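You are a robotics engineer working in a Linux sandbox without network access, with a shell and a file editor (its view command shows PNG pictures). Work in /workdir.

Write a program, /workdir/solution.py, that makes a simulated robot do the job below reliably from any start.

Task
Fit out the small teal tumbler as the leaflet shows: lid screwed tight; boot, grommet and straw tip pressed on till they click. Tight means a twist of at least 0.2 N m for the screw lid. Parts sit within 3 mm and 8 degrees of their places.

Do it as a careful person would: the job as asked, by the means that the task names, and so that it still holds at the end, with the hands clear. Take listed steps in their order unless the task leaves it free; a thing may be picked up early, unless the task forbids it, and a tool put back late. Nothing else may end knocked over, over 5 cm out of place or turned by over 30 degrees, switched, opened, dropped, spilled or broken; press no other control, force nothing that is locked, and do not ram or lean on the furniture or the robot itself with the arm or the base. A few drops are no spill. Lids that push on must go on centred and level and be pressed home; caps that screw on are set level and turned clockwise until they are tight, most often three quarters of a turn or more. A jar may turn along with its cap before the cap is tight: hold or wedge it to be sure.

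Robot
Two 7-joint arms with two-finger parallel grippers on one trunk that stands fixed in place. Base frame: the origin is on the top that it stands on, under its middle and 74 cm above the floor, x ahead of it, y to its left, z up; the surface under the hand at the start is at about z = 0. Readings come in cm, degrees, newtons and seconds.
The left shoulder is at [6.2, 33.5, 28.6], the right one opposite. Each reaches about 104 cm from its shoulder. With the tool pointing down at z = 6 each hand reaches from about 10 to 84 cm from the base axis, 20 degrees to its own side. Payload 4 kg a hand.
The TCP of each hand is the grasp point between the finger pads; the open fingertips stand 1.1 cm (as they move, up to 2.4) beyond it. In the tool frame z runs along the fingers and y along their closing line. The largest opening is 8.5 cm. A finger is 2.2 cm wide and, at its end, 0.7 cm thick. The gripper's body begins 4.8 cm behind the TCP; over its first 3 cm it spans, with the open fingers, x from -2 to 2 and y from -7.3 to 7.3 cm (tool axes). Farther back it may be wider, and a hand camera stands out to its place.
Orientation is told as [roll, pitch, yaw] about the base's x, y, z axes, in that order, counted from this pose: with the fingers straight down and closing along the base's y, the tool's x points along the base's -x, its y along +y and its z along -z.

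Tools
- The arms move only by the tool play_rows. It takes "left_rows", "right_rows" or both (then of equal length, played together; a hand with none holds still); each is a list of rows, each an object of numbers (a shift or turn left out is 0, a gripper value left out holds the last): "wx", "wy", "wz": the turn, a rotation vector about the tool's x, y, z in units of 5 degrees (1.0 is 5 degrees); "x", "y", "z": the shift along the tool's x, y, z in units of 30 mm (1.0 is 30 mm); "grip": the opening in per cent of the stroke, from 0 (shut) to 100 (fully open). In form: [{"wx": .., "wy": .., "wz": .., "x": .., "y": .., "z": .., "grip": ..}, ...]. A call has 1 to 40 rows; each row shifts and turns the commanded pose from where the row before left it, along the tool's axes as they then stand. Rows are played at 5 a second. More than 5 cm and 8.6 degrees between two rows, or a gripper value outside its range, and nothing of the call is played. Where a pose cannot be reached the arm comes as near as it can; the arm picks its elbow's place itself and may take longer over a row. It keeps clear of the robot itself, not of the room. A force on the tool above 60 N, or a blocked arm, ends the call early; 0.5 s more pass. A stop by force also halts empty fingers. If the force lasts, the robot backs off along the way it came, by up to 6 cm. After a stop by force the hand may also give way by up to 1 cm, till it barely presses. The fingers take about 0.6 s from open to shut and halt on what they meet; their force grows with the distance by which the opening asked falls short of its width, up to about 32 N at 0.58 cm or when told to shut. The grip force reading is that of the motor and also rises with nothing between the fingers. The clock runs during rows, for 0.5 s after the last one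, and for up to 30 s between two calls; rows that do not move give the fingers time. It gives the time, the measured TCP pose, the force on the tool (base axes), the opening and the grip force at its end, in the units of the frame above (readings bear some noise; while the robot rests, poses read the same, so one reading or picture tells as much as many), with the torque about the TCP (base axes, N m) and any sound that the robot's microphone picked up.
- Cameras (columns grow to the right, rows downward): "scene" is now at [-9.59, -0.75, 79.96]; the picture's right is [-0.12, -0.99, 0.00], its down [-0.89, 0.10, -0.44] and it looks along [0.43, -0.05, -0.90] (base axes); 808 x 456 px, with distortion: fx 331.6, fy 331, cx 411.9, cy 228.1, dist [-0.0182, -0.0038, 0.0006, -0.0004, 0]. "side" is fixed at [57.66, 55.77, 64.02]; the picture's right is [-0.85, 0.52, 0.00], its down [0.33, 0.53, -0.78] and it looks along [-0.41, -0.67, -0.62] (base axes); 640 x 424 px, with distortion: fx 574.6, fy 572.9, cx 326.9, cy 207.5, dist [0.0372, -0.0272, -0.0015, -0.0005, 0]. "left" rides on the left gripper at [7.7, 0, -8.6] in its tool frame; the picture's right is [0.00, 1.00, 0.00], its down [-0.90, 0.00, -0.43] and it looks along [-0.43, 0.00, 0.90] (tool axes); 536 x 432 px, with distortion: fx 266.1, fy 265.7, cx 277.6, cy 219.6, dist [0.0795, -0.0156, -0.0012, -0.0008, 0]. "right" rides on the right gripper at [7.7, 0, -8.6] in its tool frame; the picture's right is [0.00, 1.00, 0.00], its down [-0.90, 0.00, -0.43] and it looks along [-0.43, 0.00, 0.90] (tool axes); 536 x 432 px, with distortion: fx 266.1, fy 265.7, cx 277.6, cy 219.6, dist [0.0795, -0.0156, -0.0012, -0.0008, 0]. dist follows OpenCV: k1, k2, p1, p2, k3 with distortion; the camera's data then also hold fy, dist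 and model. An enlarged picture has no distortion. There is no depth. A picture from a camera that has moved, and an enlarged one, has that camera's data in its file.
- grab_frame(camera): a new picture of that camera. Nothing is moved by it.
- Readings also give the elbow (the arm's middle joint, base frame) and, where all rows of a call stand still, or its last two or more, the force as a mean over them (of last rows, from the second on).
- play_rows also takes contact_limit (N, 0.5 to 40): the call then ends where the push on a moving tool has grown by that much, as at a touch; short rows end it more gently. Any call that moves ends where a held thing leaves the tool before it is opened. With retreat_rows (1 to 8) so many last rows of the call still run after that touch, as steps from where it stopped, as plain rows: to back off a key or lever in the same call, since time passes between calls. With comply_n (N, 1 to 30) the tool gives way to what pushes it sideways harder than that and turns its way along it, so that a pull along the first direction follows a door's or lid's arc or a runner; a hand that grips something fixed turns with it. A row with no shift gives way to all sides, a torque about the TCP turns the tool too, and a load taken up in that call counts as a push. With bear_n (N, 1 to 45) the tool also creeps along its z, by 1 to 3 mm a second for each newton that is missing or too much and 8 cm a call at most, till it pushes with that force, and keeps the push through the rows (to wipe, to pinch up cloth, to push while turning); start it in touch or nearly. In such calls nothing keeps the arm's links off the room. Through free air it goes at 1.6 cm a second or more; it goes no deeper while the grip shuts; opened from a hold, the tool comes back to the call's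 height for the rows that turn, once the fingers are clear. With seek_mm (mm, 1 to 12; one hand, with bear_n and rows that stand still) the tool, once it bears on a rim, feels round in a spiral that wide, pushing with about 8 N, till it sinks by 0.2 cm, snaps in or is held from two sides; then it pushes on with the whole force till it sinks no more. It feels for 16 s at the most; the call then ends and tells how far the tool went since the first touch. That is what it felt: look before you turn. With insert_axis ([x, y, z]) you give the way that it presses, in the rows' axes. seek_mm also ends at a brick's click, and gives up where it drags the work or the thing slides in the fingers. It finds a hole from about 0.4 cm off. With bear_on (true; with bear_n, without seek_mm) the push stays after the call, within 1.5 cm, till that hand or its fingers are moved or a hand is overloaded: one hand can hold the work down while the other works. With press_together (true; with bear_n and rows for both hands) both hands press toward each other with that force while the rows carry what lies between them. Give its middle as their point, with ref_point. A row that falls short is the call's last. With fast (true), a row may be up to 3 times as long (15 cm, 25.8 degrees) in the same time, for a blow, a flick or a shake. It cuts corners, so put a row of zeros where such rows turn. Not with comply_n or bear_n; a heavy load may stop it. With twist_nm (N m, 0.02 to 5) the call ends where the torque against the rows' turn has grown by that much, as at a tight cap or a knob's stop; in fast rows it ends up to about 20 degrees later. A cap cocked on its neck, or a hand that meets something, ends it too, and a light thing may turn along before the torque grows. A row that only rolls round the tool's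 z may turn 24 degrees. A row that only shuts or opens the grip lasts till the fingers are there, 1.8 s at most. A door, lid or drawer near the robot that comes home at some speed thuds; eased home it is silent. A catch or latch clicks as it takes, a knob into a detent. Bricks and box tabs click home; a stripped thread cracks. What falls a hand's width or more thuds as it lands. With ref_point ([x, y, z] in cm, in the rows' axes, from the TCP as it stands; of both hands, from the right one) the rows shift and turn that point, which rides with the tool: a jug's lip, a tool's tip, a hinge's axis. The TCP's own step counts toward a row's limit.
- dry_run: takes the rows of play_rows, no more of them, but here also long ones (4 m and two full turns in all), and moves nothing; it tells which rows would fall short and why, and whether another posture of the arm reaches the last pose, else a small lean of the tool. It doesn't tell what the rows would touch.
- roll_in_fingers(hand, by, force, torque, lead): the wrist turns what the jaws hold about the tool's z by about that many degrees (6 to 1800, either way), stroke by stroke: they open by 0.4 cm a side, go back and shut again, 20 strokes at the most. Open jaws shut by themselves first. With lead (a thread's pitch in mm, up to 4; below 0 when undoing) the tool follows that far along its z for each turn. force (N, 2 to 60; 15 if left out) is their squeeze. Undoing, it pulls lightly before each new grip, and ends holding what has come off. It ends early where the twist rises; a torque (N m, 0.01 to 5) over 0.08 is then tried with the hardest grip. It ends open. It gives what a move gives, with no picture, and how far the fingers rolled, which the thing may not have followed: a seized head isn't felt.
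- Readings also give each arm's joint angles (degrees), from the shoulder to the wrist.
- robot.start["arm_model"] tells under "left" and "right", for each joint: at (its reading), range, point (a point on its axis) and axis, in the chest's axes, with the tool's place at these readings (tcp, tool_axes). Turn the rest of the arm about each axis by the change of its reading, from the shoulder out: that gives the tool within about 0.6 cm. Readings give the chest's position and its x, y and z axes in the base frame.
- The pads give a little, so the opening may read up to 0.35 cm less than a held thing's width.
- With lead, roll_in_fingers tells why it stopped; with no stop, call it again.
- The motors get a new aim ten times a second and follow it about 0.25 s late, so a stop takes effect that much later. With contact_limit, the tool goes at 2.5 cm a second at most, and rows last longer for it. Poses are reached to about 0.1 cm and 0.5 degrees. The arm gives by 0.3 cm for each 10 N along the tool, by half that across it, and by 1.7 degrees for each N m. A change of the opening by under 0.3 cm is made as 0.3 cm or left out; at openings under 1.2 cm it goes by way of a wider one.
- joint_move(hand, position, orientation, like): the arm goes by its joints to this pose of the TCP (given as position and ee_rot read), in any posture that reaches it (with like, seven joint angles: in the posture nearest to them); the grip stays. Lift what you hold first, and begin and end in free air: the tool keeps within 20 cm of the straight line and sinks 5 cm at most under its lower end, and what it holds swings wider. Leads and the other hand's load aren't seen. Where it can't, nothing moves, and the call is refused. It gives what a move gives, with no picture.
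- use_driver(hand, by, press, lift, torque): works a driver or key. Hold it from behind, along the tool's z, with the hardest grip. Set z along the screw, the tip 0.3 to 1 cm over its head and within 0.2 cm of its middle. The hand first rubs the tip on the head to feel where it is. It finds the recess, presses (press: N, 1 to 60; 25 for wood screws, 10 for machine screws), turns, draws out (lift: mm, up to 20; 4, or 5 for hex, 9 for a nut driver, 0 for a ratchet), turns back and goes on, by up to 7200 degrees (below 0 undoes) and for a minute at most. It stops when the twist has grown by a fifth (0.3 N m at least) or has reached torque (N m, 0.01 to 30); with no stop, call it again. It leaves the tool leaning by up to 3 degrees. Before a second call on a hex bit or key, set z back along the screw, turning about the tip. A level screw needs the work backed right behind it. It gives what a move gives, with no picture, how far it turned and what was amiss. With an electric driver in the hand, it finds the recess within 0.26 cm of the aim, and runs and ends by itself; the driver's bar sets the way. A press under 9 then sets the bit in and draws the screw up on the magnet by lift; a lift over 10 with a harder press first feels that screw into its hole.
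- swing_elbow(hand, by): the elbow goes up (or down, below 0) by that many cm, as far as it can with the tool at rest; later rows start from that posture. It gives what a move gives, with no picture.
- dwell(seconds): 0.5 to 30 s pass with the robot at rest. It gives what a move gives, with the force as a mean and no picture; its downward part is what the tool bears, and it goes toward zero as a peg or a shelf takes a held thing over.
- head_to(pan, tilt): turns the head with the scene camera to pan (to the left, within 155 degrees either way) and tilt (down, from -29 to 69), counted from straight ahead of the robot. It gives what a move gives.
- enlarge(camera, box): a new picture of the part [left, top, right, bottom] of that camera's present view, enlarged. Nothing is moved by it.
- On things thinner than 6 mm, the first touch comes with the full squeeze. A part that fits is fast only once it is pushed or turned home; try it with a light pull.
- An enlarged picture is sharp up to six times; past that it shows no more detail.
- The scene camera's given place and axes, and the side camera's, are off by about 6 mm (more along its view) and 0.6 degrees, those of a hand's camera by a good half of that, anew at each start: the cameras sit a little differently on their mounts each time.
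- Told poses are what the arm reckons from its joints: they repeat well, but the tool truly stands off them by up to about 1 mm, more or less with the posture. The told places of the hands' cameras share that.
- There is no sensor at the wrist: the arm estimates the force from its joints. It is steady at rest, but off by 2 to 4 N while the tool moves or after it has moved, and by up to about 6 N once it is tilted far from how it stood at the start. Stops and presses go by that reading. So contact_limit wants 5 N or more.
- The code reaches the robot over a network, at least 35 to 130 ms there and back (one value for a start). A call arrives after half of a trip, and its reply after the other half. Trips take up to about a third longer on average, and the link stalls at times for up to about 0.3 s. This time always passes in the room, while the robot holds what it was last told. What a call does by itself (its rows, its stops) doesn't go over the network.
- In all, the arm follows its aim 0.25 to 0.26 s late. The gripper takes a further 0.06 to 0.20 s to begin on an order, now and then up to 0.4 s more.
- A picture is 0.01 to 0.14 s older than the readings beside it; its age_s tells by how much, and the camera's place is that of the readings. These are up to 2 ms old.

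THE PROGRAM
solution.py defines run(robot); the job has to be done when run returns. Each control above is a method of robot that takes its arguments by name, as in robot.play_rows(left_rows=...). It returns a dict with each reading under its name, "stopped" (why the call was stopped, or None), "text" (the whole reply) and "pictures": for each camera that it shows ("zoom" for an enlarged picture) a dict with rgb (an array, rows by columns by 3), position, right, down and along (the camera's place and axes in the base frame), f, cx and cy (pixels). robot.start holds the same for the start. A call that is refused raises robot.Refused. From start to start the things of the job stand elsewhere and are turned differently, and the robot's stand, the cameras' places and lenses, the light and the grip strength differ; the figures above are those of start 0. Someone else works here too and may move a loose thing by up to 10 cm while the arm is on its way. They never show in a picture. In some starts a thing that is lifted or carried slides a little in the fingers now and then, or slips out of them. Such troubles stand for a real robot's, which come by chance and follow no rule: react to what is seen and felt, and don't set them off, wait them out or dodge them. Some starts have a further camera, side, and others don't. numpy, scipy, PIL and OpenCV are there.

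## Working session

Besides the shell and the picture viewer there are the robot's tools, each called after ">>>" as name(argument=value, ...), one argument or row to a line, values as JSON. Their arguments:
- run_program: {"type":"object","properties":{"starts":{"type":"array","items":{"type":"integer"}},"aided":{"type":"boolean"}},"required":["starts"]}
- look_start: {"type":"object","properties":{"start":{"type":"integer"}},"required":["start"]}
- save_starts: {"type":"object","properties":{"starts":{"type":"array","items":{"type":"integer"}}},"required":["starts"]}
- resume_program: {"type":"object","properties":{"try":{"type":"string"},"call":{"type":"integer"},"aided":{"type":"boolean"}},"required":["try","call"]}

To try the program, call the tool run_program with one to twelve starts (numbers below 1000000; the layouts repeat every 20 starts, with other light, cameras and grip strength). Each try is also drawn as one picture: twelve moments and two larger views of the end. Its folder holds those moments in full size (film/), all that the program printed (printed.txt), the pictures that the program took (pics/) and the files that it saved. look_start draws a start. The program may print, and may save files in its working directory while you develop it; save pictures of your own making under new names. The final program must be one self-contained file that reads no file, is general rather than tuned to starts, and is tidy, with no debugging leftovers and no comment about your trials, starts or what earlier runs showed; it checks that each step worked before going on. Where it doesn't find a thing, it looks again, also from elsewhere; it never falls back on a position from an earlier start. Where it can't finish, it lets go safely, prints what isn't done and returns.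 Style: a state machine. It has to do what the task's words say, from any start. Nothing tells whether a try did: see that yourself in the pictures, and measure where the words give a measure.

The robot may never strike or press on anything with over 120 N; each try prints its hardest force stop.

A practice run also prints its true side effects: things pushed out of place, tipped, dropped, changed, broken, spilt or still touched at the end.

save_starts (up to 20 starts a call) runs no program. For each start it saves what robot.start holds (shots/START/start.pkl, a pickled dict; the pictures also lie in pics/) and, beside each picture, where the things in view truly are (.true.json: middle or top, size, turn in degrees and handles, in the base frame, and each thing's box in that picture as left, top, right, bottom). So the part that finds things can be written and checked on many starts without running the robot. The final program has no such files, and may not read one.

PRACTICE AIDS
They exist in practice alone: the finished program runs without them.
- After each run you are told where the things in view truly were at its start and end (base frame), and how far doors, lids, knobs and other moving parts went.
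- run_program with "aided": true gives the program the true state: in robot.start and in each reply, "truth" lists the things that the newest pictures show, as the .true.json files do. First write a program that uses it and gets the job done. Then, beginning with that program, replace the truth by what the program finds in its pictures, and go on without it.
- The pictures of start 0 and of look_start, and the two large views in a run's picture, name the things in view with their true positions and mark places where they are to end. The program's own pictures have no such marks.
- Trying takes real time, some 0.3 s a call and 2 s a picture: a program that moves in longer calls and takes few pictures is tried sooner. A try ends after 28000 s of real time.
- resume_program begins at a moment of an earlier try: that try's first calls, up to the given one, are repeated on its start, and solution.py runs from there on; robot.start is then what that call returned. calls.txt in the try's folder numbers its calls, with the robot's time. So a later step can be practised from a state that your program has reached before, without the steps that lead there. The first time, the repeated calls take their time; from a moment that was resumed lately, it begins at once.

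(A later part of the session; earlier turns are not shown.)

```bash
cd /workdir; cat src/60_plans.py; cat dev/harness.py; cat build.sh; cat w/vw.py w/st.py w/ed.py w/fm.py w/lg.sh w/t9.py
```

```text
# --------------------------------------------------------------------------- planning

SPINS = np.arange(0., 360., 15.)
HANDLE_HEADING = 235.       # toward the robot, where it keeps out of a steadying hand's way
HOVER = 4.5                 # the height from which a part is lined up
REGRIP_COST = 12.           # of putting a part down to take it anew
STROKE_ANGLE = 240.         # of one turn of the wrist on the lid


def tightness(gap, least, wanted):
    """A cost that grows as a gap shrinks from wanted to least, and forbids less."""
    return np.where(gap < least, np.inf, 3 * np.maximum(0, (wanted - gap) / (wanted - least)) ** 2)


def best_way(arm, runs, costs, solids, travel=1 / 300):
    """The cheapest of some runs of tool poses: its index, first joints and cost."""
    index = np.flatnonzero(np.isfinite(costs))
    if not len(index):
        return None, None, np.inf
    joints, cost = arm.postures(runs[index], solids)
    cost = cost + costs[index] + travel * np.abs(joints - arm.joints).max(1)
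    best = np.argmin(cost)
    return index[best], joints[best], cost[best]


def plan_look(room, arms, point, heights, part=None):
    """The arm, joints and tool pose for a look down on a point, with the part in plain view."""
    solids = room.solids()
    leans = np.concatenate([np.eye(4)[None], turn('z', SPINS[::3]) @ turn('y', 25)])
    tools = shift(*point) @ pairs(pairs(leans, shift(z=heights)), turn('z', SPINS[::2])) @ HANG
    costs = tightness(gap_to_solids(place_balls(tools, hand_balls(STROKE)), solids + room.trunk()), 1.5, 4.)
    costs += between(tools[:, :3, 2], -UP) / 15 + norm(tools[:, :3, 3] - point, axis=1) / 4
    if part:
        marks = carry(part.pose, part.hull[::len(part.hull) // 25])
        sights = (tools @ arms[0].mount)[:, None, :3, 3] - marks
        rays = marks + np.geomspace(0.04, 0.9, 12)[:, None, None, None] * sights
        hidden = np.any([solid.distance(rays) < 0 for solid in room.solids([part])], (0, 1))
        plain = in_sight(carry(inv(tools), marks).reshape(-1, 3), arms[0].mount[:3, 3], finger_blocks(STROKE))
        costs += 12 * (hidden | ~plain.reshape(hidden.shape)).mean(1)
    ways = [(arm, *best_way(arm, tools[:, None], costs, solids)) for arm in arms]
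    arm, index, joints, cost = min(ways, key=lambda way: way[3])
    if not np.isfinite(cost):
        raise Trouble('no hand can look there')
    return arm, joints, tools[index]


def headings(room, part):
    """The turns about the vertical at which the part may go on, and their costs."""
    if part.name == 'handle':
        return SPINS, (wrap(SPINS - HANDLE_HEADING) / 45) ** 2
    if part.name == 'daisy':
        return azimuth(room.named['handle'].pose[:3, 0]) + SPINS[::4], np.zeros(6)
    return SPINS, np.zeros(len(SPINS))


def socket(room, part):
    """The pose of the part's place, and the height above it at which the part enters."""
    if part.name == 'boot':
        return shift(*room.free_spot(4.5, [part])), 0.5
    place = shift(*room.named['boot'].pose[:3, 3]) @ shift(z=part.seat)
    return place, max(other.heights(other.pose).max() for other in room.fitted()) - place[2, 3]


def plan_place(room, arm, part, grasp, hold, place, entry):
    """How an arm that holds the part so can put it on: hovering pose, joints and cost."""
    solids = room.solids(room.fitted() + [part])
    spins, costs = headings(room, part)
    seated = place @ turn('z', spins)
    runs = shift(z=[entry + HOVER, 0.]) @ (seated @ inv(hold))[:, None]
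    gap = gap_to_solids(place_balls(runs, hand_balls(grasp.opening)), solids + room.trunk()).min(1)
    if part.name == 'handle':
        gap = np.minimum(gap, gap_to_solids(place_balls(seated, part.balls), solids))
    index, joints, cost = best_way(arm, runs, costs + tightness(gap, 0.3, 2.), solids)
    return (None, None, cost) if index is None else (runs[index, 0], joints, cost)


def ways_to_take(room, arms, part):
    """Every free way to take the part where it lies, cheapest first."""
    neighbours = room.stack() if room.placed else [part]
    if part.name == 'handle' and part.in_holder():
        neighbours.append(room.post)
    solids = room.solids(neighbours)
    near = [solid for solid in solids + room.trunk() if solid.distance(part.middle()) < 40]
    surface = np.column_stack([part.hull, np.zeros(len(part.hull))])[::len(part.hull) // 150 + 1]
    ways = []
    for pose in (part.pose @ flip for flip in part.ways_up()):
        for grasp in part.grasps:
            lean = between((pose @ grasp.tools)[:, :3, 2], -UP)
            index = np.flatnonzero(lean < 62)
            if not len(index):
                continue
            grips, wide = grasp.tools[index], hand_balls(grasp.opening)
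            back = fingertip(grasp.opening) + 1.5 - carry(inv(grips), surface[:, :3])[..., 2].min(1)
            runs = (pose @ grips)[:, None] @ shift(z=-np.outer(back, [1, .5, .2, 0]))
            gap = np.minimum(gap_to_solids(place_balls(runs, wide), near).min(1),
                             gap_to_solids(place_balls(runs[:, -1], hand_balls(grasp.width)), near))
            costs = grasp.costs[index] + 6 * ~grasp.fits[index] + (lean[index] / 30) ** 2 + tightness(gap, 0.05, 1.)
            costs[gap_to_balls(place_balls(grips, wide), surface) < 0.1] = np.inf
            free = np.flatnonzero(np.isfinite(costs))
            for arm in arms if len(free) else ():
                joints, cost = arm.postures(runs[free][:, ::3], solids)
                cost = cost + costs[free] + np.abs(joints - arm.joints).max(1) / 300
                ways += [SimpleNamespace(arm=arm, grasp=grasp, pose=pose, grip=grips[k], fits=grasp.fits[index[k]],
                                         start=runs[k, 0], joints=q, cost=c)
                         for k, q, c in zip(free, joints, cost) if c < 40]
    return sorted(ways, key=lambda way: way.cost)


def plan_pick(room, arms, part, doubts):
    """The best way to take the part so that it can go on, at once or by a change of hands.

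    doubts lists the ways that have failed."""
    place, entry = socket(room, part)
    best, least = None, np.inf
    for way in ways_to_take(room, arms, part)[:120]:
        if way.cost >= least - 0.3:
            break
        hold = inv(way.grip)
        cost = way.cost + 3 * sum(norm(way.start - other.start) < 1.5 for other in doubts)
        if way.fits:
            cost += min(plan_place(room, way.arm, part, way.grasp, hold, place, entry)[2], REGRIP_COST + 6)
        elif best is None or best.fits or cost + 1 < best.cost:
            takes = ways_to_take_over(room, way.arm, part, way.grasp, hold)
            cost += min([take.cost for take in takes] + [REGRIP_COST])
        else:
            continue
        if cost < least:
            best, least = way, cost
    return best


def ways_to_take_over(room, giver, part, held_by, hold):
    """The grasps by which the other hand can take the part from the giver and put it on."""
    place, entry = socket(room, part)
    hands = [place_balls(inv(hold), hand_balls(opening)) for opening in (held_by.width, held_by.opening)]
    ways = []
    for flip in part.ways_up():
        for grasp in (grasp for grasp in part.grasps if grasp.fits.any()):
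            grips = grasp.tools[grasp.fits]
            runs = (flip @ grips)[:, None] @ shift(z=[-3., -1.5, 0.])
            shut = place_balls(flip @ grips, hand_balls(grasp.width))
            gap = np.min([gap_to_balls(place_balls(runs, hand_balls(grasp.opening)), hands[0]).min(1),
                          gap_to_balls(shut, hands[0]), gap_to_balls(shut, hands[1])], 0)
            costs = grasp.costs[grasp.fits] + tightness(gap, 0.05, 0.8)
            ways += [SimpleNamespace(grasp=grasp, flip=flip, grip=grip, cost=cost)
                     for grip, cost in zip(grips, costs) if np.isfinite(cost)]
    ways = sorted(ways, key=lambda way: way.cost)[:12]
    for way in ways:
        way.cost += plan_place(room, giver.other, part, way.grasp, inv(way.grip), place, entry)[2]
    return sorted((way for way in ways if np.isfinite(way.cost)), key=lambda way: way.cost)


def plan_meeting(room, giver, standoff):
    """Where two hands can meet over the table, and how the second one takes the part."""
    taker, part, solids = giver.other, giver.part, room.solids()
    chance = np.random.default_rng(2)
    poses = shift(*chance.uniform((27, -12, 14), (40, 12, 32), (5000, 3)).T)
    poses[:, :3, :3] = Rotation.from_quat(chance.normal(size=(5000, 4))).as_matrix()
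    poses = poses @ shift(*-part.centre)
    plans = []
    for way in ways_to_take_over(room, giver, part, giver.grasp, giver.hold)[:6]:
        runs = {giver: poses[:, None] @ inv(giver.hold) @ shift(z=[0., -6.]),
                taker: poses[:, None] @ way.flip @ way.grip @ shift(z=[-standoff, 0.])}
        likely = np.flatnonzero(np.all([(run[:, 0, 2, 2] < 0.2) & (run[:, 0, 1, 2] * SIDES[arm.side] < 0.1)
                                        for arm, run in runs.items()], 0))
        cost = way.cost + poses[likely, 2, 3] / 15 + between(runs[taker][likely, 0, :3, 2], -UP) / 60
        joints = {}
        for arm, run in runs.items():
            joints[arm], more = arm.postures(run[likely], solids)
            cost = cost + more + np.abs(joints[arm] - arm.joints).max(1) / 300
        for k in np.argsort(cost)[:20]:
            hands = [place_balls(runs[arm][likely[k]], arm.tool_balls(None if arm is giver else STROKE)) for arm in runs]
            links = [link_balls(arm.side, joints[arm][k]) for arm in runs]
            gap = min(*(gap_to_solids(hand, solids + room.trunk()).min() for hand in hands),
                      gap_to_balls(*links) - 2, *(gap_to_balls(hands[i], links[1 - i]).min() - 2 for i in (0, 1)))
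            plans.append(SimpleNamespace(way=way, cost=cost[k] + tightness(gap, 2., 5.),
                                         poses={arm: runs[arm][likely[k], 0] for arm in runs},
                                         joints={arm: joints[arm][k] for arm in runs}))
    plan = min(plans, key=lambda plan: plan.cost, default=None)
    return plan if plan and np.isfinite(plan.cost) else None


def plan_lay(room, arm):
    """How the held part can be put down at a free place, as upright as it will rest: joints and tool poses."""
    part, solids = arm.part, room.solids()
    tools = pairs(turn('z', SPINS), turn('y', np.arange(-60., 61., 6.))) @ HANG
    held = carry(tools @ arm.hold, part.hull[::len(part.hull) // 300 + 1])
    hands = place_balls(tools, hand_balls(arm.grasp.opening))
    bottom = held[..., 2].min(1)
    lowest = np.minimum(bottom, np.min(hands[..., 2] - hands[..., 3], 1) - 0.15)
    tilt = between((tools @ arm.hold)[:, :3, 2], UP)
    unrest = np.min([np.abs(tilt - abs(rest)) for rest, _ in part.rests], 0)
    costs = 6 * (bottom - lowest) + unrest / 5 + tilt / 20 + between(tools[:, :3, 2], -UP) / 40
    spot = room.free_spot(min(part.radius, 6.) + 5, [], (30., 10. * SIDES[arm.side]))
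    tools = shift(*(spot - np.column_stack([held[..., :2].mean(1), lowest])).T) @ tools
    runs = shift(z=[4., -0.2]) @ tools[:, None]
    gap = gap_to_solids(place_balls(shift(z=2.) @ tools, arm.tool_balls()), solids + room.trunk())
    index, joints, _ = best_way(arm, runs, costs + tightness(gap, 0.5, 2.), solids)
    if index is None:
        raise Trouble('there is no place to put it down')
    return joints, runs[index]


def lid_grips(room, sweep):
    """Runs of tool poses that come down on the lid and turn it clockwise, and their gaps."""
    lid = room.named['lid']
    grips = shift(*lid.pose[:3, 3]) @ turn('z', SPINS) @ shift(z=0.6 + fingertip(lid.grasps[0].width)) @ HANG
    runs = grips[:, None] @ np.concatenate([shift(z=[-3.5]), turn('z', np.linspace(0, sweep, int(sweep / 40) + 2))])
    solids = room.solids(room.fitted() + [lid]) + room.trunk()
    return runs, gap_to_solids(place_balls(runs, hand_balls(lid.grasps[0].opening)), solids).min(1)


def plan_turn(room, arms, sweep):
    """The arm, joints and tool pose from which the lid can be turned that far."""
    runs, gap = lid_grips(room, sweep)
    solids = room.solids(room.fitted())
    ways = [(arm, *best_way(arm, runs, tightness(gap, 0.5, 2.), solids)) for arm in arms]
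    arm, index, joints, cost = min(ways, key=lambda way: way[3])
    return (arm, joints, runs[index, 0]) if np.isfinite(cost) else None


def plan_tightening(room, arms, sweep):
    """One hand round the tumbler's body and the other on its lid, clear of each other."""
    lid, handle = room.named['lid'], room.named['handle']
    solids = room.solids(room.fitted() + [lid])
    clasps = pairs(pairs(shift(z=[5.5, 7., 8.5]), turn('z', np.arange(-110., 111., 10.))), turn('y', [55., 62., 70., 80.]))
    clasps = shift(*room.named['boot'].pose[:3, 3]) @ pairs(clasps, turn('z', [0., 180.])) @ HANG @ shift(z=-0.9)
    clasps = clasps[:, None] @ shift(z=[-7., -3.5, 0.])
    hands = place_balls(clasps, hand_balls(7.8))
    costs = tightness(gap_to_solids(hands, solids + room.trunk() + handle.solids()[1:]).min(1), 0.6, 2.5)
    costs += tightness(gap_to_solids(hands[:, -1], [solid for part in (room.named['boot'], handle, lid)
                                                    for solid in part.solids()]), 0.3, 1.)
    free = np.flatnonzero(np.isfinite(costs))
    twists, gap = lid_grips(room, sweep)
    turning = place_balls(twists, hand_balls(lid.grasps[0].opening))
    plans = []
    for holder in arms if len(free) else ():
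        joints, cost = holder.postures(clasps[free], solids)
        twist_joints, twist_cost = holder.other.postures(twists, solids)
        links = link_balls(holder.other.side, twist_joints)
        for k in np.argsort(cost + costs[free])[:25]:
            body = np.concatenate([hands[free[k], -1], link_balls(holder.side, joints[k])])
            between_arms = np.minimum(gap_to_balls(turning, body).min(1), gap_to_balls(links, body) - 2)
            total = cost[k] + costs[free[k]] + twist_cost + tightness(gap, 0.5, 2.) + tightness(between_arms, 0.8, 3.)
            j = np.argmin(total)
            plans.append(SimpleNamespace(holder=holder, clasp=clasps[free[k]], clasp_joints=joints[k],
                                         twist=twists[j], twist_joints=twist_joints[j], cost=total[j]))
    plan = min(plans, key=lambda plan: plan.cost, default=None)
    return plan if plan and np.isfinite(plan.cost) else None




# ======================================================================= dev harness
import time as _time, traceback as _tb, sys as _sys, pickle as _pk, zlib as _z
np.set_printoptions(precision=2, suppress=True, linewidth=220)
_LOG = open('log.txt', 'w'); _T = {}; _J = []; _N = [0]; _LAST = {}
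_NAME = dict(boot='silicone boot', tumbler='small teal tumbler', handle='ring handle', seal='seal ring', lid='screw lid', grommet='straw grommet', straw='drinking straw', daisy='daisy topper', tip='straw tip')
def _log(*a): print(*a, file=_LOG, flush=True)
_print = print
def print(*a, **k):
    if k: return _print(*a, **k)
    _log('!!', *a); _print(f'[{_N[0]}]', *a)
def _tr():
    names = dict.fromkeys([_NAME[_J[0].part.name], 'small teal tumbler'])
    return ' '.join(f"T{_T[n]['centre']}/{_T[n]['tilt']}" for n in names if n in _T and _T[n]['n'] == _N[0])
_RESUME = None; _STOP = None
def _table(job): return [job, job.link, job.room, *job.arms, *job.room.fixtures, *job.room.parts]
def _snap(job, name):
    objs = _table(job); ids = {id(o): k for k, o in enumerate(objs)}
    ids.update({id(g): ('g', i, k) for i, p in enumerate(job.room.parts) for k, g in enumerate(p.grasps)})
    class P(_pk.Pickler):
        def persistent_id(self, o):
            if isinstance(o, type) and globals().get(o.__name__) is o and o is not SimpleNamespace: return ('c', o.__name__)
            if isinstance(o, State): return ('s', o.name)
            return ids.get(id(o))
    def dyn(o):
        if isinstance(o, Thing): return {k: v for k, v in vars(o).items() if k in ('pose', 'fitted', 'home')}
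        if o is job.link: return dict(clicks=o.clicks, readings={k: v for k, v in o.readings.items() if k != 'pictures'})
        return {k: v for k, v in vars(o).items() if not (o is job.room and k in ('parts', 'named', 'boards', 'post', 'leaflet', 'fixtures'))}
    with open(f'state_{_N[0]:04d}_{name}.pkl', 'wb') as f: P(f).dump((_N[0], [dyn(o) for o in objs]))
def _restore(job, blob):
    import io; objs = _table(job)
    class U(_pk.Unpickler):
        def persistent_load(self, k):
            if isinstance(k, int): return objs[k]
            return globals()[k[1]] if k[0] == 'c' else State[k[1]] if k[0] == 's' else job.room.parts[k[1]].grasps[min(k[2], len(job.room.parts[k[1]].grasps) - 1)]
    _N[0], ds = U(io.BytesIO(blob)).load()
    for o, d in zip(objs, ds): vars(o).update(d)
_call = Link.call
def _c(self, control, **kw):
    try: r = _call(self, control, **kw)
    except Trouble: _log('   REFUSED', control, {k: np.round(v, 1).tolist() if k in ('position', 'orientation', 'like') else v for k, v in kw.items()}, [a.joints for a in _J[0].arms]); raise
    _N[0] += 1; _LAST['r'] = r
    for t in r.get('truth') or []:
        o = _T.get(t['name'])
        if o and t['name'] in _NAME.values() and norm(np.subtract(o['centre'], t['centre'])) > 1 and _J[0].part.name not in [k for k, v in _NAME.items() if v == t['name']]:
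            _log('   MOVED', t['name'], o['centre'], t['centre'], t['tilt'])
        _T[t['name']] = dict(t, n=_N[0])
    h = kw.get('hand') or ('left' if 'left_rows' in kw else 'right' if 'right_rows' in kw else None)
    ex = [l for l in r['text'].split('\n') if l and not l.startswith(('time', 'left_', 'right_', 'chest', 'head pan', 'left joints', 'right joints', 'stopped'))]
    if h:
        o = {k: v for k, v in kw.items() if 'rows' not in k and k not in ('hand', 'position', 'orientation', 'like')}
        rows = kw.get(h + '_rows'); g = f"grip{rows[0]['grip']*.085:.1f}" if rows and 'grip' in rows[0] else f'n{len(rows)}' if rows else 'joint'
        _log(f"  {_N[0]} {h[0]} {g} t={r['time']} p={r[h+'_position']} r={r[h+'_ee_rot']} F={r[h+'_force']} Mz={r[h+'_moment'][2]} w={r[h+'_opening']} {_tr()} {o or ''} {r['stopped'] or ''}", *ex)
    else: _log(f"  {_N[0]} {control} {kw.get('camera','')} {kw.get('box','')}")
    return r
Link.call = _c
def _err(part, pose):
    t = _T.get(_NAME[part.name])
    if not t or pose is None: return f'{part.name}: ' + ('none' if pose is None else f'{part.middle(pose)} tilt {between(pose[:3,2],UP):.0f}')
    return f"{part.name} at {part.middle(pose)} err {part.middle(pose)-t['centre']} tilt {between(pose[:3,2],UP):.1f}/{t['tilt']} age {_N[0]-t['n']}"
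_pol = Fit.polish; _FITS = []
def _p(self):
    _pol(self); f = _sys._getframe(1); name = f.f_code.co_name
    if name == 'refit': f = f.f_back; name = f.f_code.co_name + ':' + _sys._getframe(1).f_locals['thing'].name
    if not name.startswith(('<list', '<genexpr>:x', 'find', 'see_handle', 'aim_bow')): _log(f'     fit {name} score {self.score:.2f} shown {self.shown:.2f} step {self.step[:3]} {np.degrees(self.step[3:])}'); _draw(self, name)
    return self
Fit.polish = _p
def _draw(fit, name):
    for v in fit.views:
        if not hasattr(v, 'im'): v.im = v.rgb.astype(np.uint8)[..., ::-1].copy(); v.k = 0
        P, px, _, w = v.outline(fit.bodies_in(v), 5 / v.scale(fit.axes[:3, 3])); s = v.shows(P, fit.screens)
        for q in px[s]: cv2.circle(v.im, (int(round(q[0])), int(round(q[1]))), 1, ((0, 0, 255), (0, 255, 0), (255, 80, 0), (0, 220, 255))[v.k % 4], -1)
        v.k += 1; cv2.imwrite(f'fit_{v.n:04d}.jpg', v.im)
_look = Camera.look
def _l(self, *a, **k):
    v = _look(self, *a, **k); v.n = _N[0]
    _pk.dump(dict(camera=v.camera, cast=self.cast, f=v.focal, middle=v.middle, truth=dict(_T), fitted=[p.name for p in _J[0].room.fitted()], rgb=None, tools={a.side: (a.pose, a.opening, a.hold if a.part else None) for a in _J[0].arms},
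                  poses={t.name + str(i) * (t.name == 'board'): t.pose for i, t in enumerate(_J[0].room.fixtures + _J[0].room.parts)}), open(f'view_{v.n:04d}.pkl', 'wb'))
    return v
Camera.look = _l
_lf = Room.look_for
def _f(self, part, views, *a, **k):
    f = _lf(self, part, views, *a, **k); _log('     look_for', f'{f.merit:.2f} ' + _err(part, f.pose) if f else part.name + ' nothing')
    if f: _draw(f, '')
    return f
Room.look_for = _f
def _wrap(name):
    f = getattr(Job, name)
    def g(self, *a):
        if _STOP and eval(_STOP): return State.END
        t = _time.process_time(); _log(f'== {name} {self.part.name} [{_N[0]}]')
        if not a: _snap(self, name)
        try: return f(self, *a)
        finally:
            arm = self.arm; _log(f'   after {name} cpu {_time.process_time()-t:.1f}:', _err(self.part, arm.pose @ arm.hold if arm.part else self.part.pose))
    setattr(Job, name, g)
for _s in State:
    if _s is not State.END: _wrap(_s.name.lower())
_sp = Job.see_place
def _spl(self, *a):
    _sp(self, *a); arm = self.arm; top = self.room.fitted()[-1]
    _log('     held', _err(self.part, arm.pose @ arm.hold), '| top', _err(top, top.pose))
Job.see_place = _spl
def run(robot):
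    job = Job(robot); _J.append(job)
    if _RESUME: _restore(job, _z.decompress(__import__('base64').b64decode(_RESUME)))
    try: job.run()
    except Exception: _log(_tb.format_exc()); _print(_tb.format_exc()[-600:])
    _print(f'cpu {_time.process_time():.0f}')
#!/bin/bash
# build.sh [dev [RUN:CALL|- [stop expression] [extra file]]]
cd /workdir; cat src/*.py > solution.py
if [ "$1" = dev ]; then
  cat dev/harness.py >> solution.py
  if [ -n "$2" ] && [ "$2" != - ]; then
    f=$(ls -t runs/${2%:*}*/state_$(printf %04d ${2#*:})_*.pkl | head -1); echo $f
    python3 -c "import zlib,base64,sys; print('\n_RESUME =',base64.b64encode(zlib.compress(open('$f','rb').read())))" >> solution.py
  fi
  [ -n "$3" ] && printf '\n_STOP = """%s"""\n' "$3" >> solution.py
  [ -n "$4" ] && cat "$4" >> solution.py
fi
python3 -m py_compile solution.py && wc -l solution.py
import glob,pickle,sys,os,json,cv2,numpy as np
for _f in sorted(glob.glob('/workdir/src/[0-6]*.py')): exec(compile(open(_f).read(),_f,'exec'))
np.set_printoptions(precision=2,suppress=True,linewidth=200)
NAME=dict(boot='silicone boot',tumbler='small teal tumbler',handle='ring handle',seal='seal ring',lid='screw lid',grommet='straw grommet',straw='drinking straw',daisy='daisy topper',tip='straw tip')
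def rundir(r): return sorted(glob.glob(f'/workdir/runs/{r}*'))[0]
def load(r,n):
    d=rundir(r); ids=sorted(int(x[-8:-4]) for x in glob.glob(d+'/view_*.pkl'))
    pics=sorted(glob.glob(d+'/pics/*_zoom.png'),key=lambda s:int(os.path.basename(s).split('_')[0]))
    D=pickle.load(open(f'{d}/view_{n:04d}.pkl','rb')); rgb=cv2.imread(pics[ids.index(n)-len(ids)])[...,::-1]
    scr=[b for p,o,h in D['tools'].values() for b in moved(finger_blocks(o),p)] if D['camera'][2,3]<70 else []
    v=View(dict(rgb=rgb,f=D['f'],cx=D['middle'][0],cy=D['middle'][1]),D['camera'],D['cast'],scr); v.im=rgb[...,::-1].copy(); v.k=0
    room=Room()
    for i,t in enumerate(room.fixtures+room.parts): t.pose=D['poses'][t.name+str(i)*(t.name=='board')]
    for p in room.parts: p.fitted=p.name in D.get('fitted',())
    return v,room,D
def draw(v,bodies,screens=()):
    P,px,_,w=v.outline(bodies,5/v.scale(bodies[0].pose[:3,3])); s=v.shows(P,list(screens))
    for q in px[s]: cv2.circle(v.im,(int(round(q[0])),int(round(q[1]))),1,((0,0,255),(0,255,0),(255,80,0),(0,220,255))[v.k%4],-1)
    v.k+=1
def show(vs,cols=3,W=480):
    ims=[getattr(v,'im',v) for v in vs]; ims=[cv2.resize(i,(W,int(i.shape[0]*W/i.shape[1])),interpolation=cv2.INTER_AREA) for i in ims]
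    H=max(i.shape[0] for i in ims); ims=[np.pad(i,((0,H-i.shape[0]),(0,0),(0,0))) for i in ims]
    while len(ims)%cols: ims.append(ims[0]*0)
    cv2.imwrite('/workdir/w/m.png',np.vstack([np.hstack(ims[k:k+cols]) for k in range(0,len(ims),cols)]))
def err(part,pose,D):
    t=D['truth'].get(NAME[part.name])
    return f"{part.name} err {part.middle(pose)-t['centre']} tilt {between(pose[:3,2],UP):.0f}/{t['tilt']}" if t else f'{part.name} {part.middle(pose)}'
import glob,pickle,io,time,sys,numpy as np
for _f in sorted(glob.glob('/workdir/src/[0-7]*.py')): exec(compile(open(_f).read(),_f,'exec'))
np.set_printoptions(legacy="1.25",precision=2,suppress=True,linewidth=200)
def state(r,n):
    f=sorted(glob.glob(f'/workdir/runs/{r}*/state_{n:04d}_*.pkl'),key=__import__('os').path.getmtime)[-1]
    start={f'{s}_{k}':[0,0,0] for s in SIDES for k in('position','ee_rot')}
    job=Job(SimpleNamespace(start=start)); objs=[job, job.link, job.room, *job.arms, *job.room.fixtures, *job.room.parts]
    class U(pickle.Unpickler):
        def persistent_load(self,k):
            if isinstance(k,int): return objs[k]
            return globals()[k[1]] if k[0]=='c' else State[k[1]] if k[0]=='s' else job.room.parts[k[1]].grasps[min(k[2],len(job.room.parts[k[1]].grasps)-1)]
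    for o,d in zip(objs,U(open(f,'rb')).load()[1]): vars(o).update(d)
    return job
def put(arm,q):
    T=forward(arm.side,q)[2]; R=arm.link.readings; s=arm.side
    R[s+'_joint angles']=q; R[s+'_position']=T[:3,3]; R[s+'_ee_rot']=Rotation.from_matrix((T@HANG)[:3,:3]).as_euler('xyz',degrees=True); arm.aim=T
def sub(f,a,b,c=1):
    f='/workdir/'+f if '/' in f else [x for x in __import__('glob').glob(f'/workdir/src/{f}*')][0]
    s=open(f).read(); assert s.count(a)>=1,('MISSING',f,a); assert c==0 or s.count(a)==1,('MANY',f,a); open(f,'w').write(s.replace(a,b))
def cut(f,a,b,new):
    import glob; f=glob.glob(f'/workdir/src/{f}*')[0]; s=open(f).read(); i=s.index(a); j=s.index(b,i) if b else len(s); open(f,'w').write(s[:i]+new+s[j:])
import sys,cv2,glob,numpy as np
# fm.py cols W run:ids ...   montage of fit overlays (prefix p for raw pictures)
cols,W=int(sys.argv[1]),int(sys.argv[2]); ims=[]
for a in sys.argv[3:]:
    run,ids=a.split(':'); d=sorted(glob.glob(f'runs/{run}*'))[0]
    for i in ids.split(','):
        if i.startswith('f'): f=sorted(glob.glob(f'{d}/film/*'))[int(i[1:])]
        elif i.startswith('p'): f=sorted(glob.glob(f'{d}/pics/*_zoom.*g')+glob.glob(f'{d}/pics/*zoom*.png'),key=lambda s:s)[[int(x[-8:-4]) for x in sorted(glob.glob(d+'/view_*.pkl'))].index(int(i[1:]))]
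        else: f=f'{d}/fit_{int(i):04d}.jpg'
        im=cv2.imread(f); im=cv2.resize(im,(W,int(im.shape[0]*W/im.shape[1])),interpolation=cv2.INTER_AREA)
        cv2.putText(im,f'{run}:{i}',(4,14),0,.45,(255,255,0),1); ims.append(im)
H=max(i.shape[0] for i in ims); ims=[np.pad(i,((0,H-i.shape[0]),(0,0),(0,0))) for i in ims]
while len(ims)%cols: ims.append(ims[0]*0)
cv2.imwrite('w/m.png',np.vstack([np.hstack(ims[k:k+cols]) for k in range(0,len(ims),cols)]))
#!/bin/bash
# lg.sh RUN [from] [to] [v]: compact log
d=$(ls -d /workdir/runs/$1* | head -1)
python3 - "$d/log.txt" "${2:-0}" "${3:-99999}" "${4:-}" <<'P'
import sys,re
f,a,b,v=sys.argv[1],int(sys.argv[2]),int(sys.argv[3]),sys.argv[4]; n=0
for l in open(f):
    l=l.rstrip(); m=re.match(r'  (\d+) ',l)
    if m: n=int(m[1])
    if not a<=n<=b: continue
    if m and 'v' not in v:
        if 'enlarge' in l: print(' ',n,'look',l.split()[2]); continue
        if not re.search(r'heard|reach|stop|force|touch|twist|block|grip0\.0|left the',l.split(' w=')[-1]+l[:22]): continue
    if m and ' joint ' in l and 'j' not in v and l.rstrip()[-1].isdigit(): continue
    if l.startswith('   after') and re.match(r'   after (next|recover|survey|prepare)',l): continue
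    if l.startswith('== next') or 'fit review' in l and 'r' not in v or 'fit calibrate' in l or 'fit register' in l: continue
    l=re.sub(r"stopped in row (\d+).*",r"STOP\1",l).replace("{'contact_limit':","{c"); l=re.sub(r" age \d+| Mz=\S+","",l); l=re.sub(r'\[ +','[',l); l=re.sub(r' +\]',']',l); l=re.sub(r'(?<=\S) +',' ',l).replace(', ',',').replace("'",'')
    print(l[:260])
P
from vt import *
D=[d for d in load('01[67]*') if d['tag'] in('scene','tile')]; ims=[]
of=Room.look_for
def lf(s,part,*a,**k):
    f=of(s,part,*a,**k); part.m=getattr(part,'m','')+'/'+(f'{f.merit:.2f}' if f else '-'); return f
Room.look_for=lf
for i in range(0,len(D),3):
    d=D[i]; T=d['truth']
    if len(sys.argv)>1 and d['run'].split('start')[1] not in sys.argv[1:]: continue
    room=Room(); t=time.time(); v=overview(d); cast=colour_cast(d['pic']['rgb'])
    try: room.find_fixtures(v)
    except Trouble as e: print(d['run'],e); continue
    t1=time.time(); V=[View(e['pic'],told_camera(e['pic']),cast) for e in D[i+1:i+3]]; room.survey(V,room.parts)
    E={p.name:(p.middle()-T[NAME[p.name]]['centre']) for p in room.parts if p.pose is not None}; m=np.median(list(E.values()),0)
    print(d['run'][9:],f'{t1-t:.1f} {time.time()-t1:.1f}',' '.join(f"{p.name[:3]}{p.m}"+(' NONE' if p.pose is None else (f" e{norm(E[p.name]-m):.1f}" if norm(E[p.name]-m)>.7 else '')+(f" t{between(p.pose[:3,2],UP):.0f}({T[NAME[p.name]]['tilt']})" if abs(between(p.pose[:3,2],UP)-T[NAME[p.name]]['tilt'])>8 else '')) for p in room.parts))
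    ims+=[draw(w,[t.figure() for t in room.known()]) for w in V]
montage(ims[:4],2,808)
```

```bash
cd /workdir; python3 w/fm.py 3 500 024_start206:317,319,357,359,398,400 2>&1 | tail -1; w/lg.sh 024_start206 305 420 | cut -c1-230
```

```text
  307 look right
     look_for 0.74 straw at [33.65 -30.04 8.93] err [-0.05 -0.04 -0.17] tilt 0.1/0
     fit settled:straw score 0.75 shown 0.89 step [0.02 0.01 -0.] [-0. -0. -0.]
   after inspect cpu 1.5: straw at [33.7 -30.01 9.1] err [0. -0.01 -0.] tilt 0.0/0
== pick straw [307]
  310 look right
     fit pick:straw score 0.86 shown 0.90 step [-0.01 -0.05 0.] [0. -0. 0.]
  313 r grip0.0 t=503.6 p=[33.7,-30.05,18.04] r=[0.0,-0.1,-165.0] F=[0.2,0.4,0.7] w=0.81 T[33.7,-30.0,9.1]/0 T[21.6,-7.7,6.8]/0
   after pick cpu 0.2: straw at [33.68 -30.01 13.11] err [-0.02 -0.01 0.01] tilt 0.0/0
== line_up straw [314]
  317 look right
     fit <genexpr> score 0.80 shown 0.94 step [-0.06 -0.02 0.] [-0.05 0.31 0.]
     fit <genexpr> score 0.79 shown 0.94 step [-0.17 -0.02 0.12] [-0.07 0.59 0.01]
     fit see_cup score 0.60 shown 0.63 step [0.19 0.13 -0.] [-0. -0. 0.]
     held straw at [21.4 -7.84 28.15] err [0. -0.04 -0.05] tilt 0.3/0 | top grommet at [21.68 -7.7 13.96] err [0.08 -0. -0.04] tilt 0.0/0
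  319 look right
     fit <genexpr> score 0.83 shown 0.43 step [-0.03 0.03 0.] [0.25 1.73 -0.04]
     fit <genexpr> score 0.91 shown 0.42 step [-0.77 0.07 0.3] [0.38 4.14 -0.31]
     fit see_cup score 0.88 shown 0.80 step [-0.02 0.01 0.] [-0.02 -0. 0.]
     held straw at [21.77 -7.63 24.79] err [0.07 0.07 -0.01] tilt 1.9/0 | top grommet at [21.66 -7.69 13.96] err [0.06 0.01 -0.04] tilt 0.0/0
   after line_up cpu 0.5: straw at [21.77 -7.63 24.79] err [0.07 0.07 -0.01] tilt 1.9/0
== insert straw [319]
  323 r n9 t=515.6 p=[21.72,-7.58,32.54] r=[0.2,-2.0,-149.9] F=[-0.4,0.3,1.7] w=0.81 T[21.5,-7.7,23.6]/2 T[21.6,-7.7,6.8]/0 {c 6.0} STOP5
  324 r n6 t=516.7 p=[21.73,-7.53,32.54] r=[0.2,-2.0,-149.9] F=[1.1,0.5,2.2] w=0.81 T[21.5,-7.7,23.6]/2 T[21.6,-7.7,6.8]/0 {c 6.0} STOP3
  328 r n9 t=521.4 p=[22.04,-7.51,32.52] r=[-0.1,-2.4,-150.4] F=[-0.3,0.1,1.4] w=0.81 T[21.7,-7.7,23.6]/3 T[21.6,-7.7,6.8]/0 {c 6.0} STOP6
  329 r n6 t=522.4 p=[22.04,-7.5,32.52] r=[0.0,-2.5,-150.4] F=[-0.3,0.8,2.3] w=0.81 T[21.7,-7.7,23.6]/3 T[21.6,-7.7,6.8]/0 {c 6.0} STOP2
  333 r n9 t=526.9 p=[21.64,-7.59,32.54] r=[0.6,-2.1,-149.8] F=[-0.2,0.0,1.1] w=0.81 T[21.4,-7.8,23.6]/3 T[21.6,-7.7,6.8]/0 {c 6.0} STOP5
  334 r n6 t=528.0 p=[21.65,-7.55,32.54] r=[0.6,-2.1,-149.8] F=[0.2,0.1,2.0] w=0.81 T[21.4,-7.8,23.6]/3 T[21.6,-7.7,6.8]/0 {c 6.0} STOP3
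  338 r n9 t=532.6 p=[21.95,-7.76,32.53] r=[-0.2,-2.1,-150.2] F=[0.3,-0.1,1.1] w=0.81 T[21.6,-8.0,23.6]/3 T[21.6,-7.7,6.8]/0 {c 6.0} STOP6
  339 r n6 t=533.7 p=[21.96,-7.74,32.53] r=[-0.2,-2.1,-150.2] F=[0.9,1.2,1.4] w=0.81 T[21.6,-7.9,23.6]/3 T[21.6,-7.7,6.8]/0 {c 6.0} STOP2
  343 r n9 t=538.2 p=[21.65,-7.36,32.54] r=[0.5,-1.9,-149.7] F=[0.3,0.3,1.3] w=0.81 T[21.4,-7.6,23.6]/3 T[21.6,-7.7,6.8]/0 {c 6.0} STOP6
  344 r n6 t=539.3 p=[21.66,-7.39,32.54] r=[0.4,-2.0,-149.7] F=[-0.5,0.2,1.3] w=0.81 T[21.4,-7.6,23.6]/3 T[21.6,-7.7,6.8]/0 {c 6.0} STOP3
   after insert cpu 0.1: straw at [21.56 -7.51 23.59] err [0.16 0.09 -0.01] tilt 0.2/3
!! straw: it does not go in
== recover straw [344]
== survey straw [346]
  351 look scene
  352 look scene
  353 look scene
     look_for 0.69 daisy at [22.59 -25.86 3.15] err [-0.01 -0.06 -0.05] tilt 2.5/0
     look_for 0.87 tip at [22.66 -31.28 3.91] err [-0.04 0.02 0.01] tilt 4.8/0
     fit settled:tip score 0.86 shown 1.00 step [0.08 -0.08 0.] [0. -0. -0.]
     fit settled:tip score 0.86 shown 1.00 step [0.08 -0.08 0.] [0. -0. -0.]
     fit settled:daisy score 0.67 shown 1.00 step [-0. 0.01 0.] [-0. -0. 0.05]
     fit settled:daisy score 0.67 shown 1.00 step [-0. 0. 0.] [-0. -0. 0.08]
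== line_up straw [353]
  357 look right
     fit <genexpr> score 0.74 shown 0.92 step [-0.34 -0.02 -0.] [-0.13 -0.9 0.04]
     fit <genexpr> score 0.66 shown 0.98 step [0.08 -0.02 0.14] [-0.16 -2.56 0.1]
     fit see_cup score 0.72 shown 0.75 step [-0.18 0.05 -0.] [0. -0. 0.]
     held straw at [22.04 -7.79 28.17] err [0.24 0.01 -0.03] tilt 1.0/3 | top grommet at [21.41 -7.72 13.96] err [-0.19 -0.02 -0.04] tilt 0.0/0
  359 look right
     fit <genexpr> score 0.96 shown 0.40 step [0. 0.01 0.] [-0.12 1.38 -0.01]
     fit <genexpr> score 0.97 shown 0.42 step [0.02 0. 0.48] [-0.13 0.84 -0.08]
     fit see_cup score 0.85 shown 0.79 step [0.06 0.02 0.01] [0.01 0.01 0.]
     held straw at [21.43 -7.7 24.79] err [0.03 -0. -0.01] tilt 2.6/1 | top grommet at [21.46 -7.69 13.96] err [-0.14 0.01 -0.04] tilt 0.0/0
   after line_up cpu 0.5: straw at [21.43 -7.7 24.79] err [0.03 -0. -0.01] tilt 2.6/1
== insert straw [359]
  363 r n9 t=568.9 p=[21.02,-7.67,32.5] r=[-0.1,-2.6,0.0] F=[0.4,0.6,1.7] w=0.81 T[21.5,-7.7,23.6]/4 T[21.6,-7.7,6.8]/0 {c 6.0} STOP5
  364 r n6 t=570.1 p=[20.89,-7.63,32.47] r=[-0.1,-2.9,0.0] F=[-0.1,1.0,2.3] w=0.81 T[21.4,-7.6,23.6]/4 T[21.6,-7.7,6.8]/0 {c 6.0} STOP3
  365 r n6 t=571.2 p=[20.94,-7.66,32.48] r=[-0.1,-2.5,0.0] F=[-0.4,0.1,1.6] w=0.81 T[21.4,-7.7,23.6]/4 T[21.6,-7.7,6.8]/0 {c 6.0} STOP3
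  369 r n9 t=575.9 p=[20.89,-7.62,32.49] r=[0.0,-2.5,0.0] F=[0.1,-0.3,1.0] w=0.81 T[21.4,-7.6,23.6]/4 T[21.6,-7.7,6.8]/0 {c 6.0} STOP6
  370 r n6 t=577.0 p=[20.88,-7.69,32.5] r=[0.1,-2.6,0.1] F=[0.2,1.0,2.1] w=0.81 T[21.4,-7.7,23.6]/4 T[21.6,-7.7,6.8]/0 {c 6.0} STOP3
  374 r n9 t=581.5 p=[21.1,-7.69,32.49] r=[0.0,-2.6,0.0] F=[0.1,-0.2,1.2] w=0.81 T[21.6,-7.7,23.6]/4 T[21.6,-7.7,6.8]/0 {c 6.0} STOP5
  375 r n6 t=582.6 p=[21.11,-7.6,32.49] r=[0.1,-2.6,0.0] F=[-1.1,0.9,0.6] w=0.81 T[21.6,-7.6,23.6]/4 T[21.6,-7.7,6.8]/0 {c 6.0} STOP3
  379 r n9 t=587.4 p=[20.95,-7.4,32.48] r=[-0.3,-2.6,0.1] F=[-0.5,0.3,2.1] w=0.81 T[21.5,-7.5,23.6]/4 T[21.6,-7.7,6.8]/0 {c 6.0} STOP6
  380 r n6 t=588.7 p=[20.95,-7.36,32.48] r=[-0.4,-2.6,0.1] F=[0.1,0.7,2.5] w=0.81 T[21.5,-7.4,23.6]/4 T[21.6,-7.7,6.8]/0 {c 6.0} STOP3
  384 r n9 t=593.2 p=[20.96,-7.82,32.5] r=[0.1,-2.7,-0.4] F=[0.9,0.7,0.0] w=0.81 T[21.5,-7.8,23.6]/4 T[21.6,-7.7,6.8]/0 {c 6.0} STOP5
  385 r n6 t=594.3 p=[20.96,-7.82,32.5] r=[0.1,-2.8,-0.4] F=[0.8,0.0,3.0] w=0.81 T[21.5,-7.8,23.6]/5 T[21.6,-7.7,6.8]/0 {c 6.0} STOP3
   after insert cpu 0.1: straw at [21.51 -7.8 23.56] err [0.01 0. -0.04] tilt 0.2/5
!! straw: it does not go in
== recover straw [385]
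== survey straw [387]
  392 look scene
  393 look scene
  394 look scene
     look_for 0.75 daisy at [22.54 -25.87 3.15] err [-0.06 -0.07 -0.05] tilt 2.6/0
     look_for 0.85 tip at [22.61 -31.29 3.91] err [-0.09 0.01 0.01] tilt 4.7/0
     fit settled:tip score 0.87 shown 1.00 step [0.08 -0.09 0.] [0. -0. -0.]
     fit settled:tip score 0.84 shown 1.00 step [0.08 -0.08 0.] [0. -0. -0.]
     fit settled:daisy score 0.73 shown 1.00 step [-0.01 0. 0.] [-0. -0. -0.11]
     fit settled:daisy score 0.73 shown 1.00 step [-0.01 0. 0.] [-0. -0. -0.13]
== line_up straw [394]
  398 look right
     fit <genexpr> score 0.62 shown 0.88 step [0.1 -0.07 -0.] [0.05 -2.15 0.34]
     fit <genexpr> score 0.79 shown 0.89 step [0.58 -0.07 -0.03] [0.03 -3.85 1.56]
     fit see_cup score 0.74 shown 0.58 step [-0.15 0.12 -0.] [-0. 0. 0.]
     held straw at [21.45 -7.75 28.14] err [-0.15 -0.05 0.04] tilt 3.8/4 | top grommet at [21.44 -7.66 13.96] err [-0.16 0.04 -0.04] tilt 0.0/0
  400 look right
     fit <genexpr> score 0.96 shown 0.42 step [-0.08 0.03 0.] [-0. 0.33 0.02]
     fit <genexpr> score 0.96 shown 0.42 step [-0.31 0.01 0.21] [-0.06 0.94 0.01]
     fit see_cup score 0.86 shown 0.79 step [0.04 0.06 0.01] [0.02 -0. 0.]
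     held straw at [21.27 -7.58 24.79] err [-0.03 0.02 0.09] tilt 0.9/2 | top grommet at [21.48 -7.6 13.96] err [-0.12 0.1 -0.04] tilt 0.0/0
   after line_up cpu 0.5: straw at [21.27 -7.58 24.79] err [-0.03 0.02 0.09] tilt 0.9/2
== insert straw [400]
  406 r n8 t=632.0 p=[21.39,-7.46,19.1] r=[0.0,0.0,-28.3] F=[0.9,-0.5,1.7] w=0.76 T[21.5,-7.6,10.2]/2 T[21.5,-7.6,6.8]/1 {c 6.0} STOP7
  407 r n5 t=633.2 p=[21.34,-7.45,19.1] r=[0.0,0.0,-28.3] F=[0.8,-0.2,1.7] w=0.76 T[21.4,-7.5,10.2]/2 T[21.5,-7.6,6.8]/1 {c 6.0} STOP3
   after insert cpu 0.0: straw at [21.48 -7.6 10.1] err [-0.12 0.1 0.] tilt 0.0/0
== check straw [409]
  412 look right
     fit see_cup score 0.80 shown 0.74 step [-0.03 0.01 0.] [0. -0. 0.]
     fit see_lean score 0.81 shown 0.36 step [0. 0.01 -0.] [0.23 0.53 0.]
     fit <genexpr>:straw score 0.82 shown 0.37 step [0.01 0. -0.06] [0.13 0.16 -0.18]
     fit <genexpr>:straw score 0.84 shown 0.36 step [-0.02 0.03 -0.18] [0.58 0.75 -0.]
  420 look left
   after check cpu 1.8: straw at [21.42 -7.57 10.1] err [-0.18 0.13 -0.] tilt 0.8/0
== inspect daisy [420]
```

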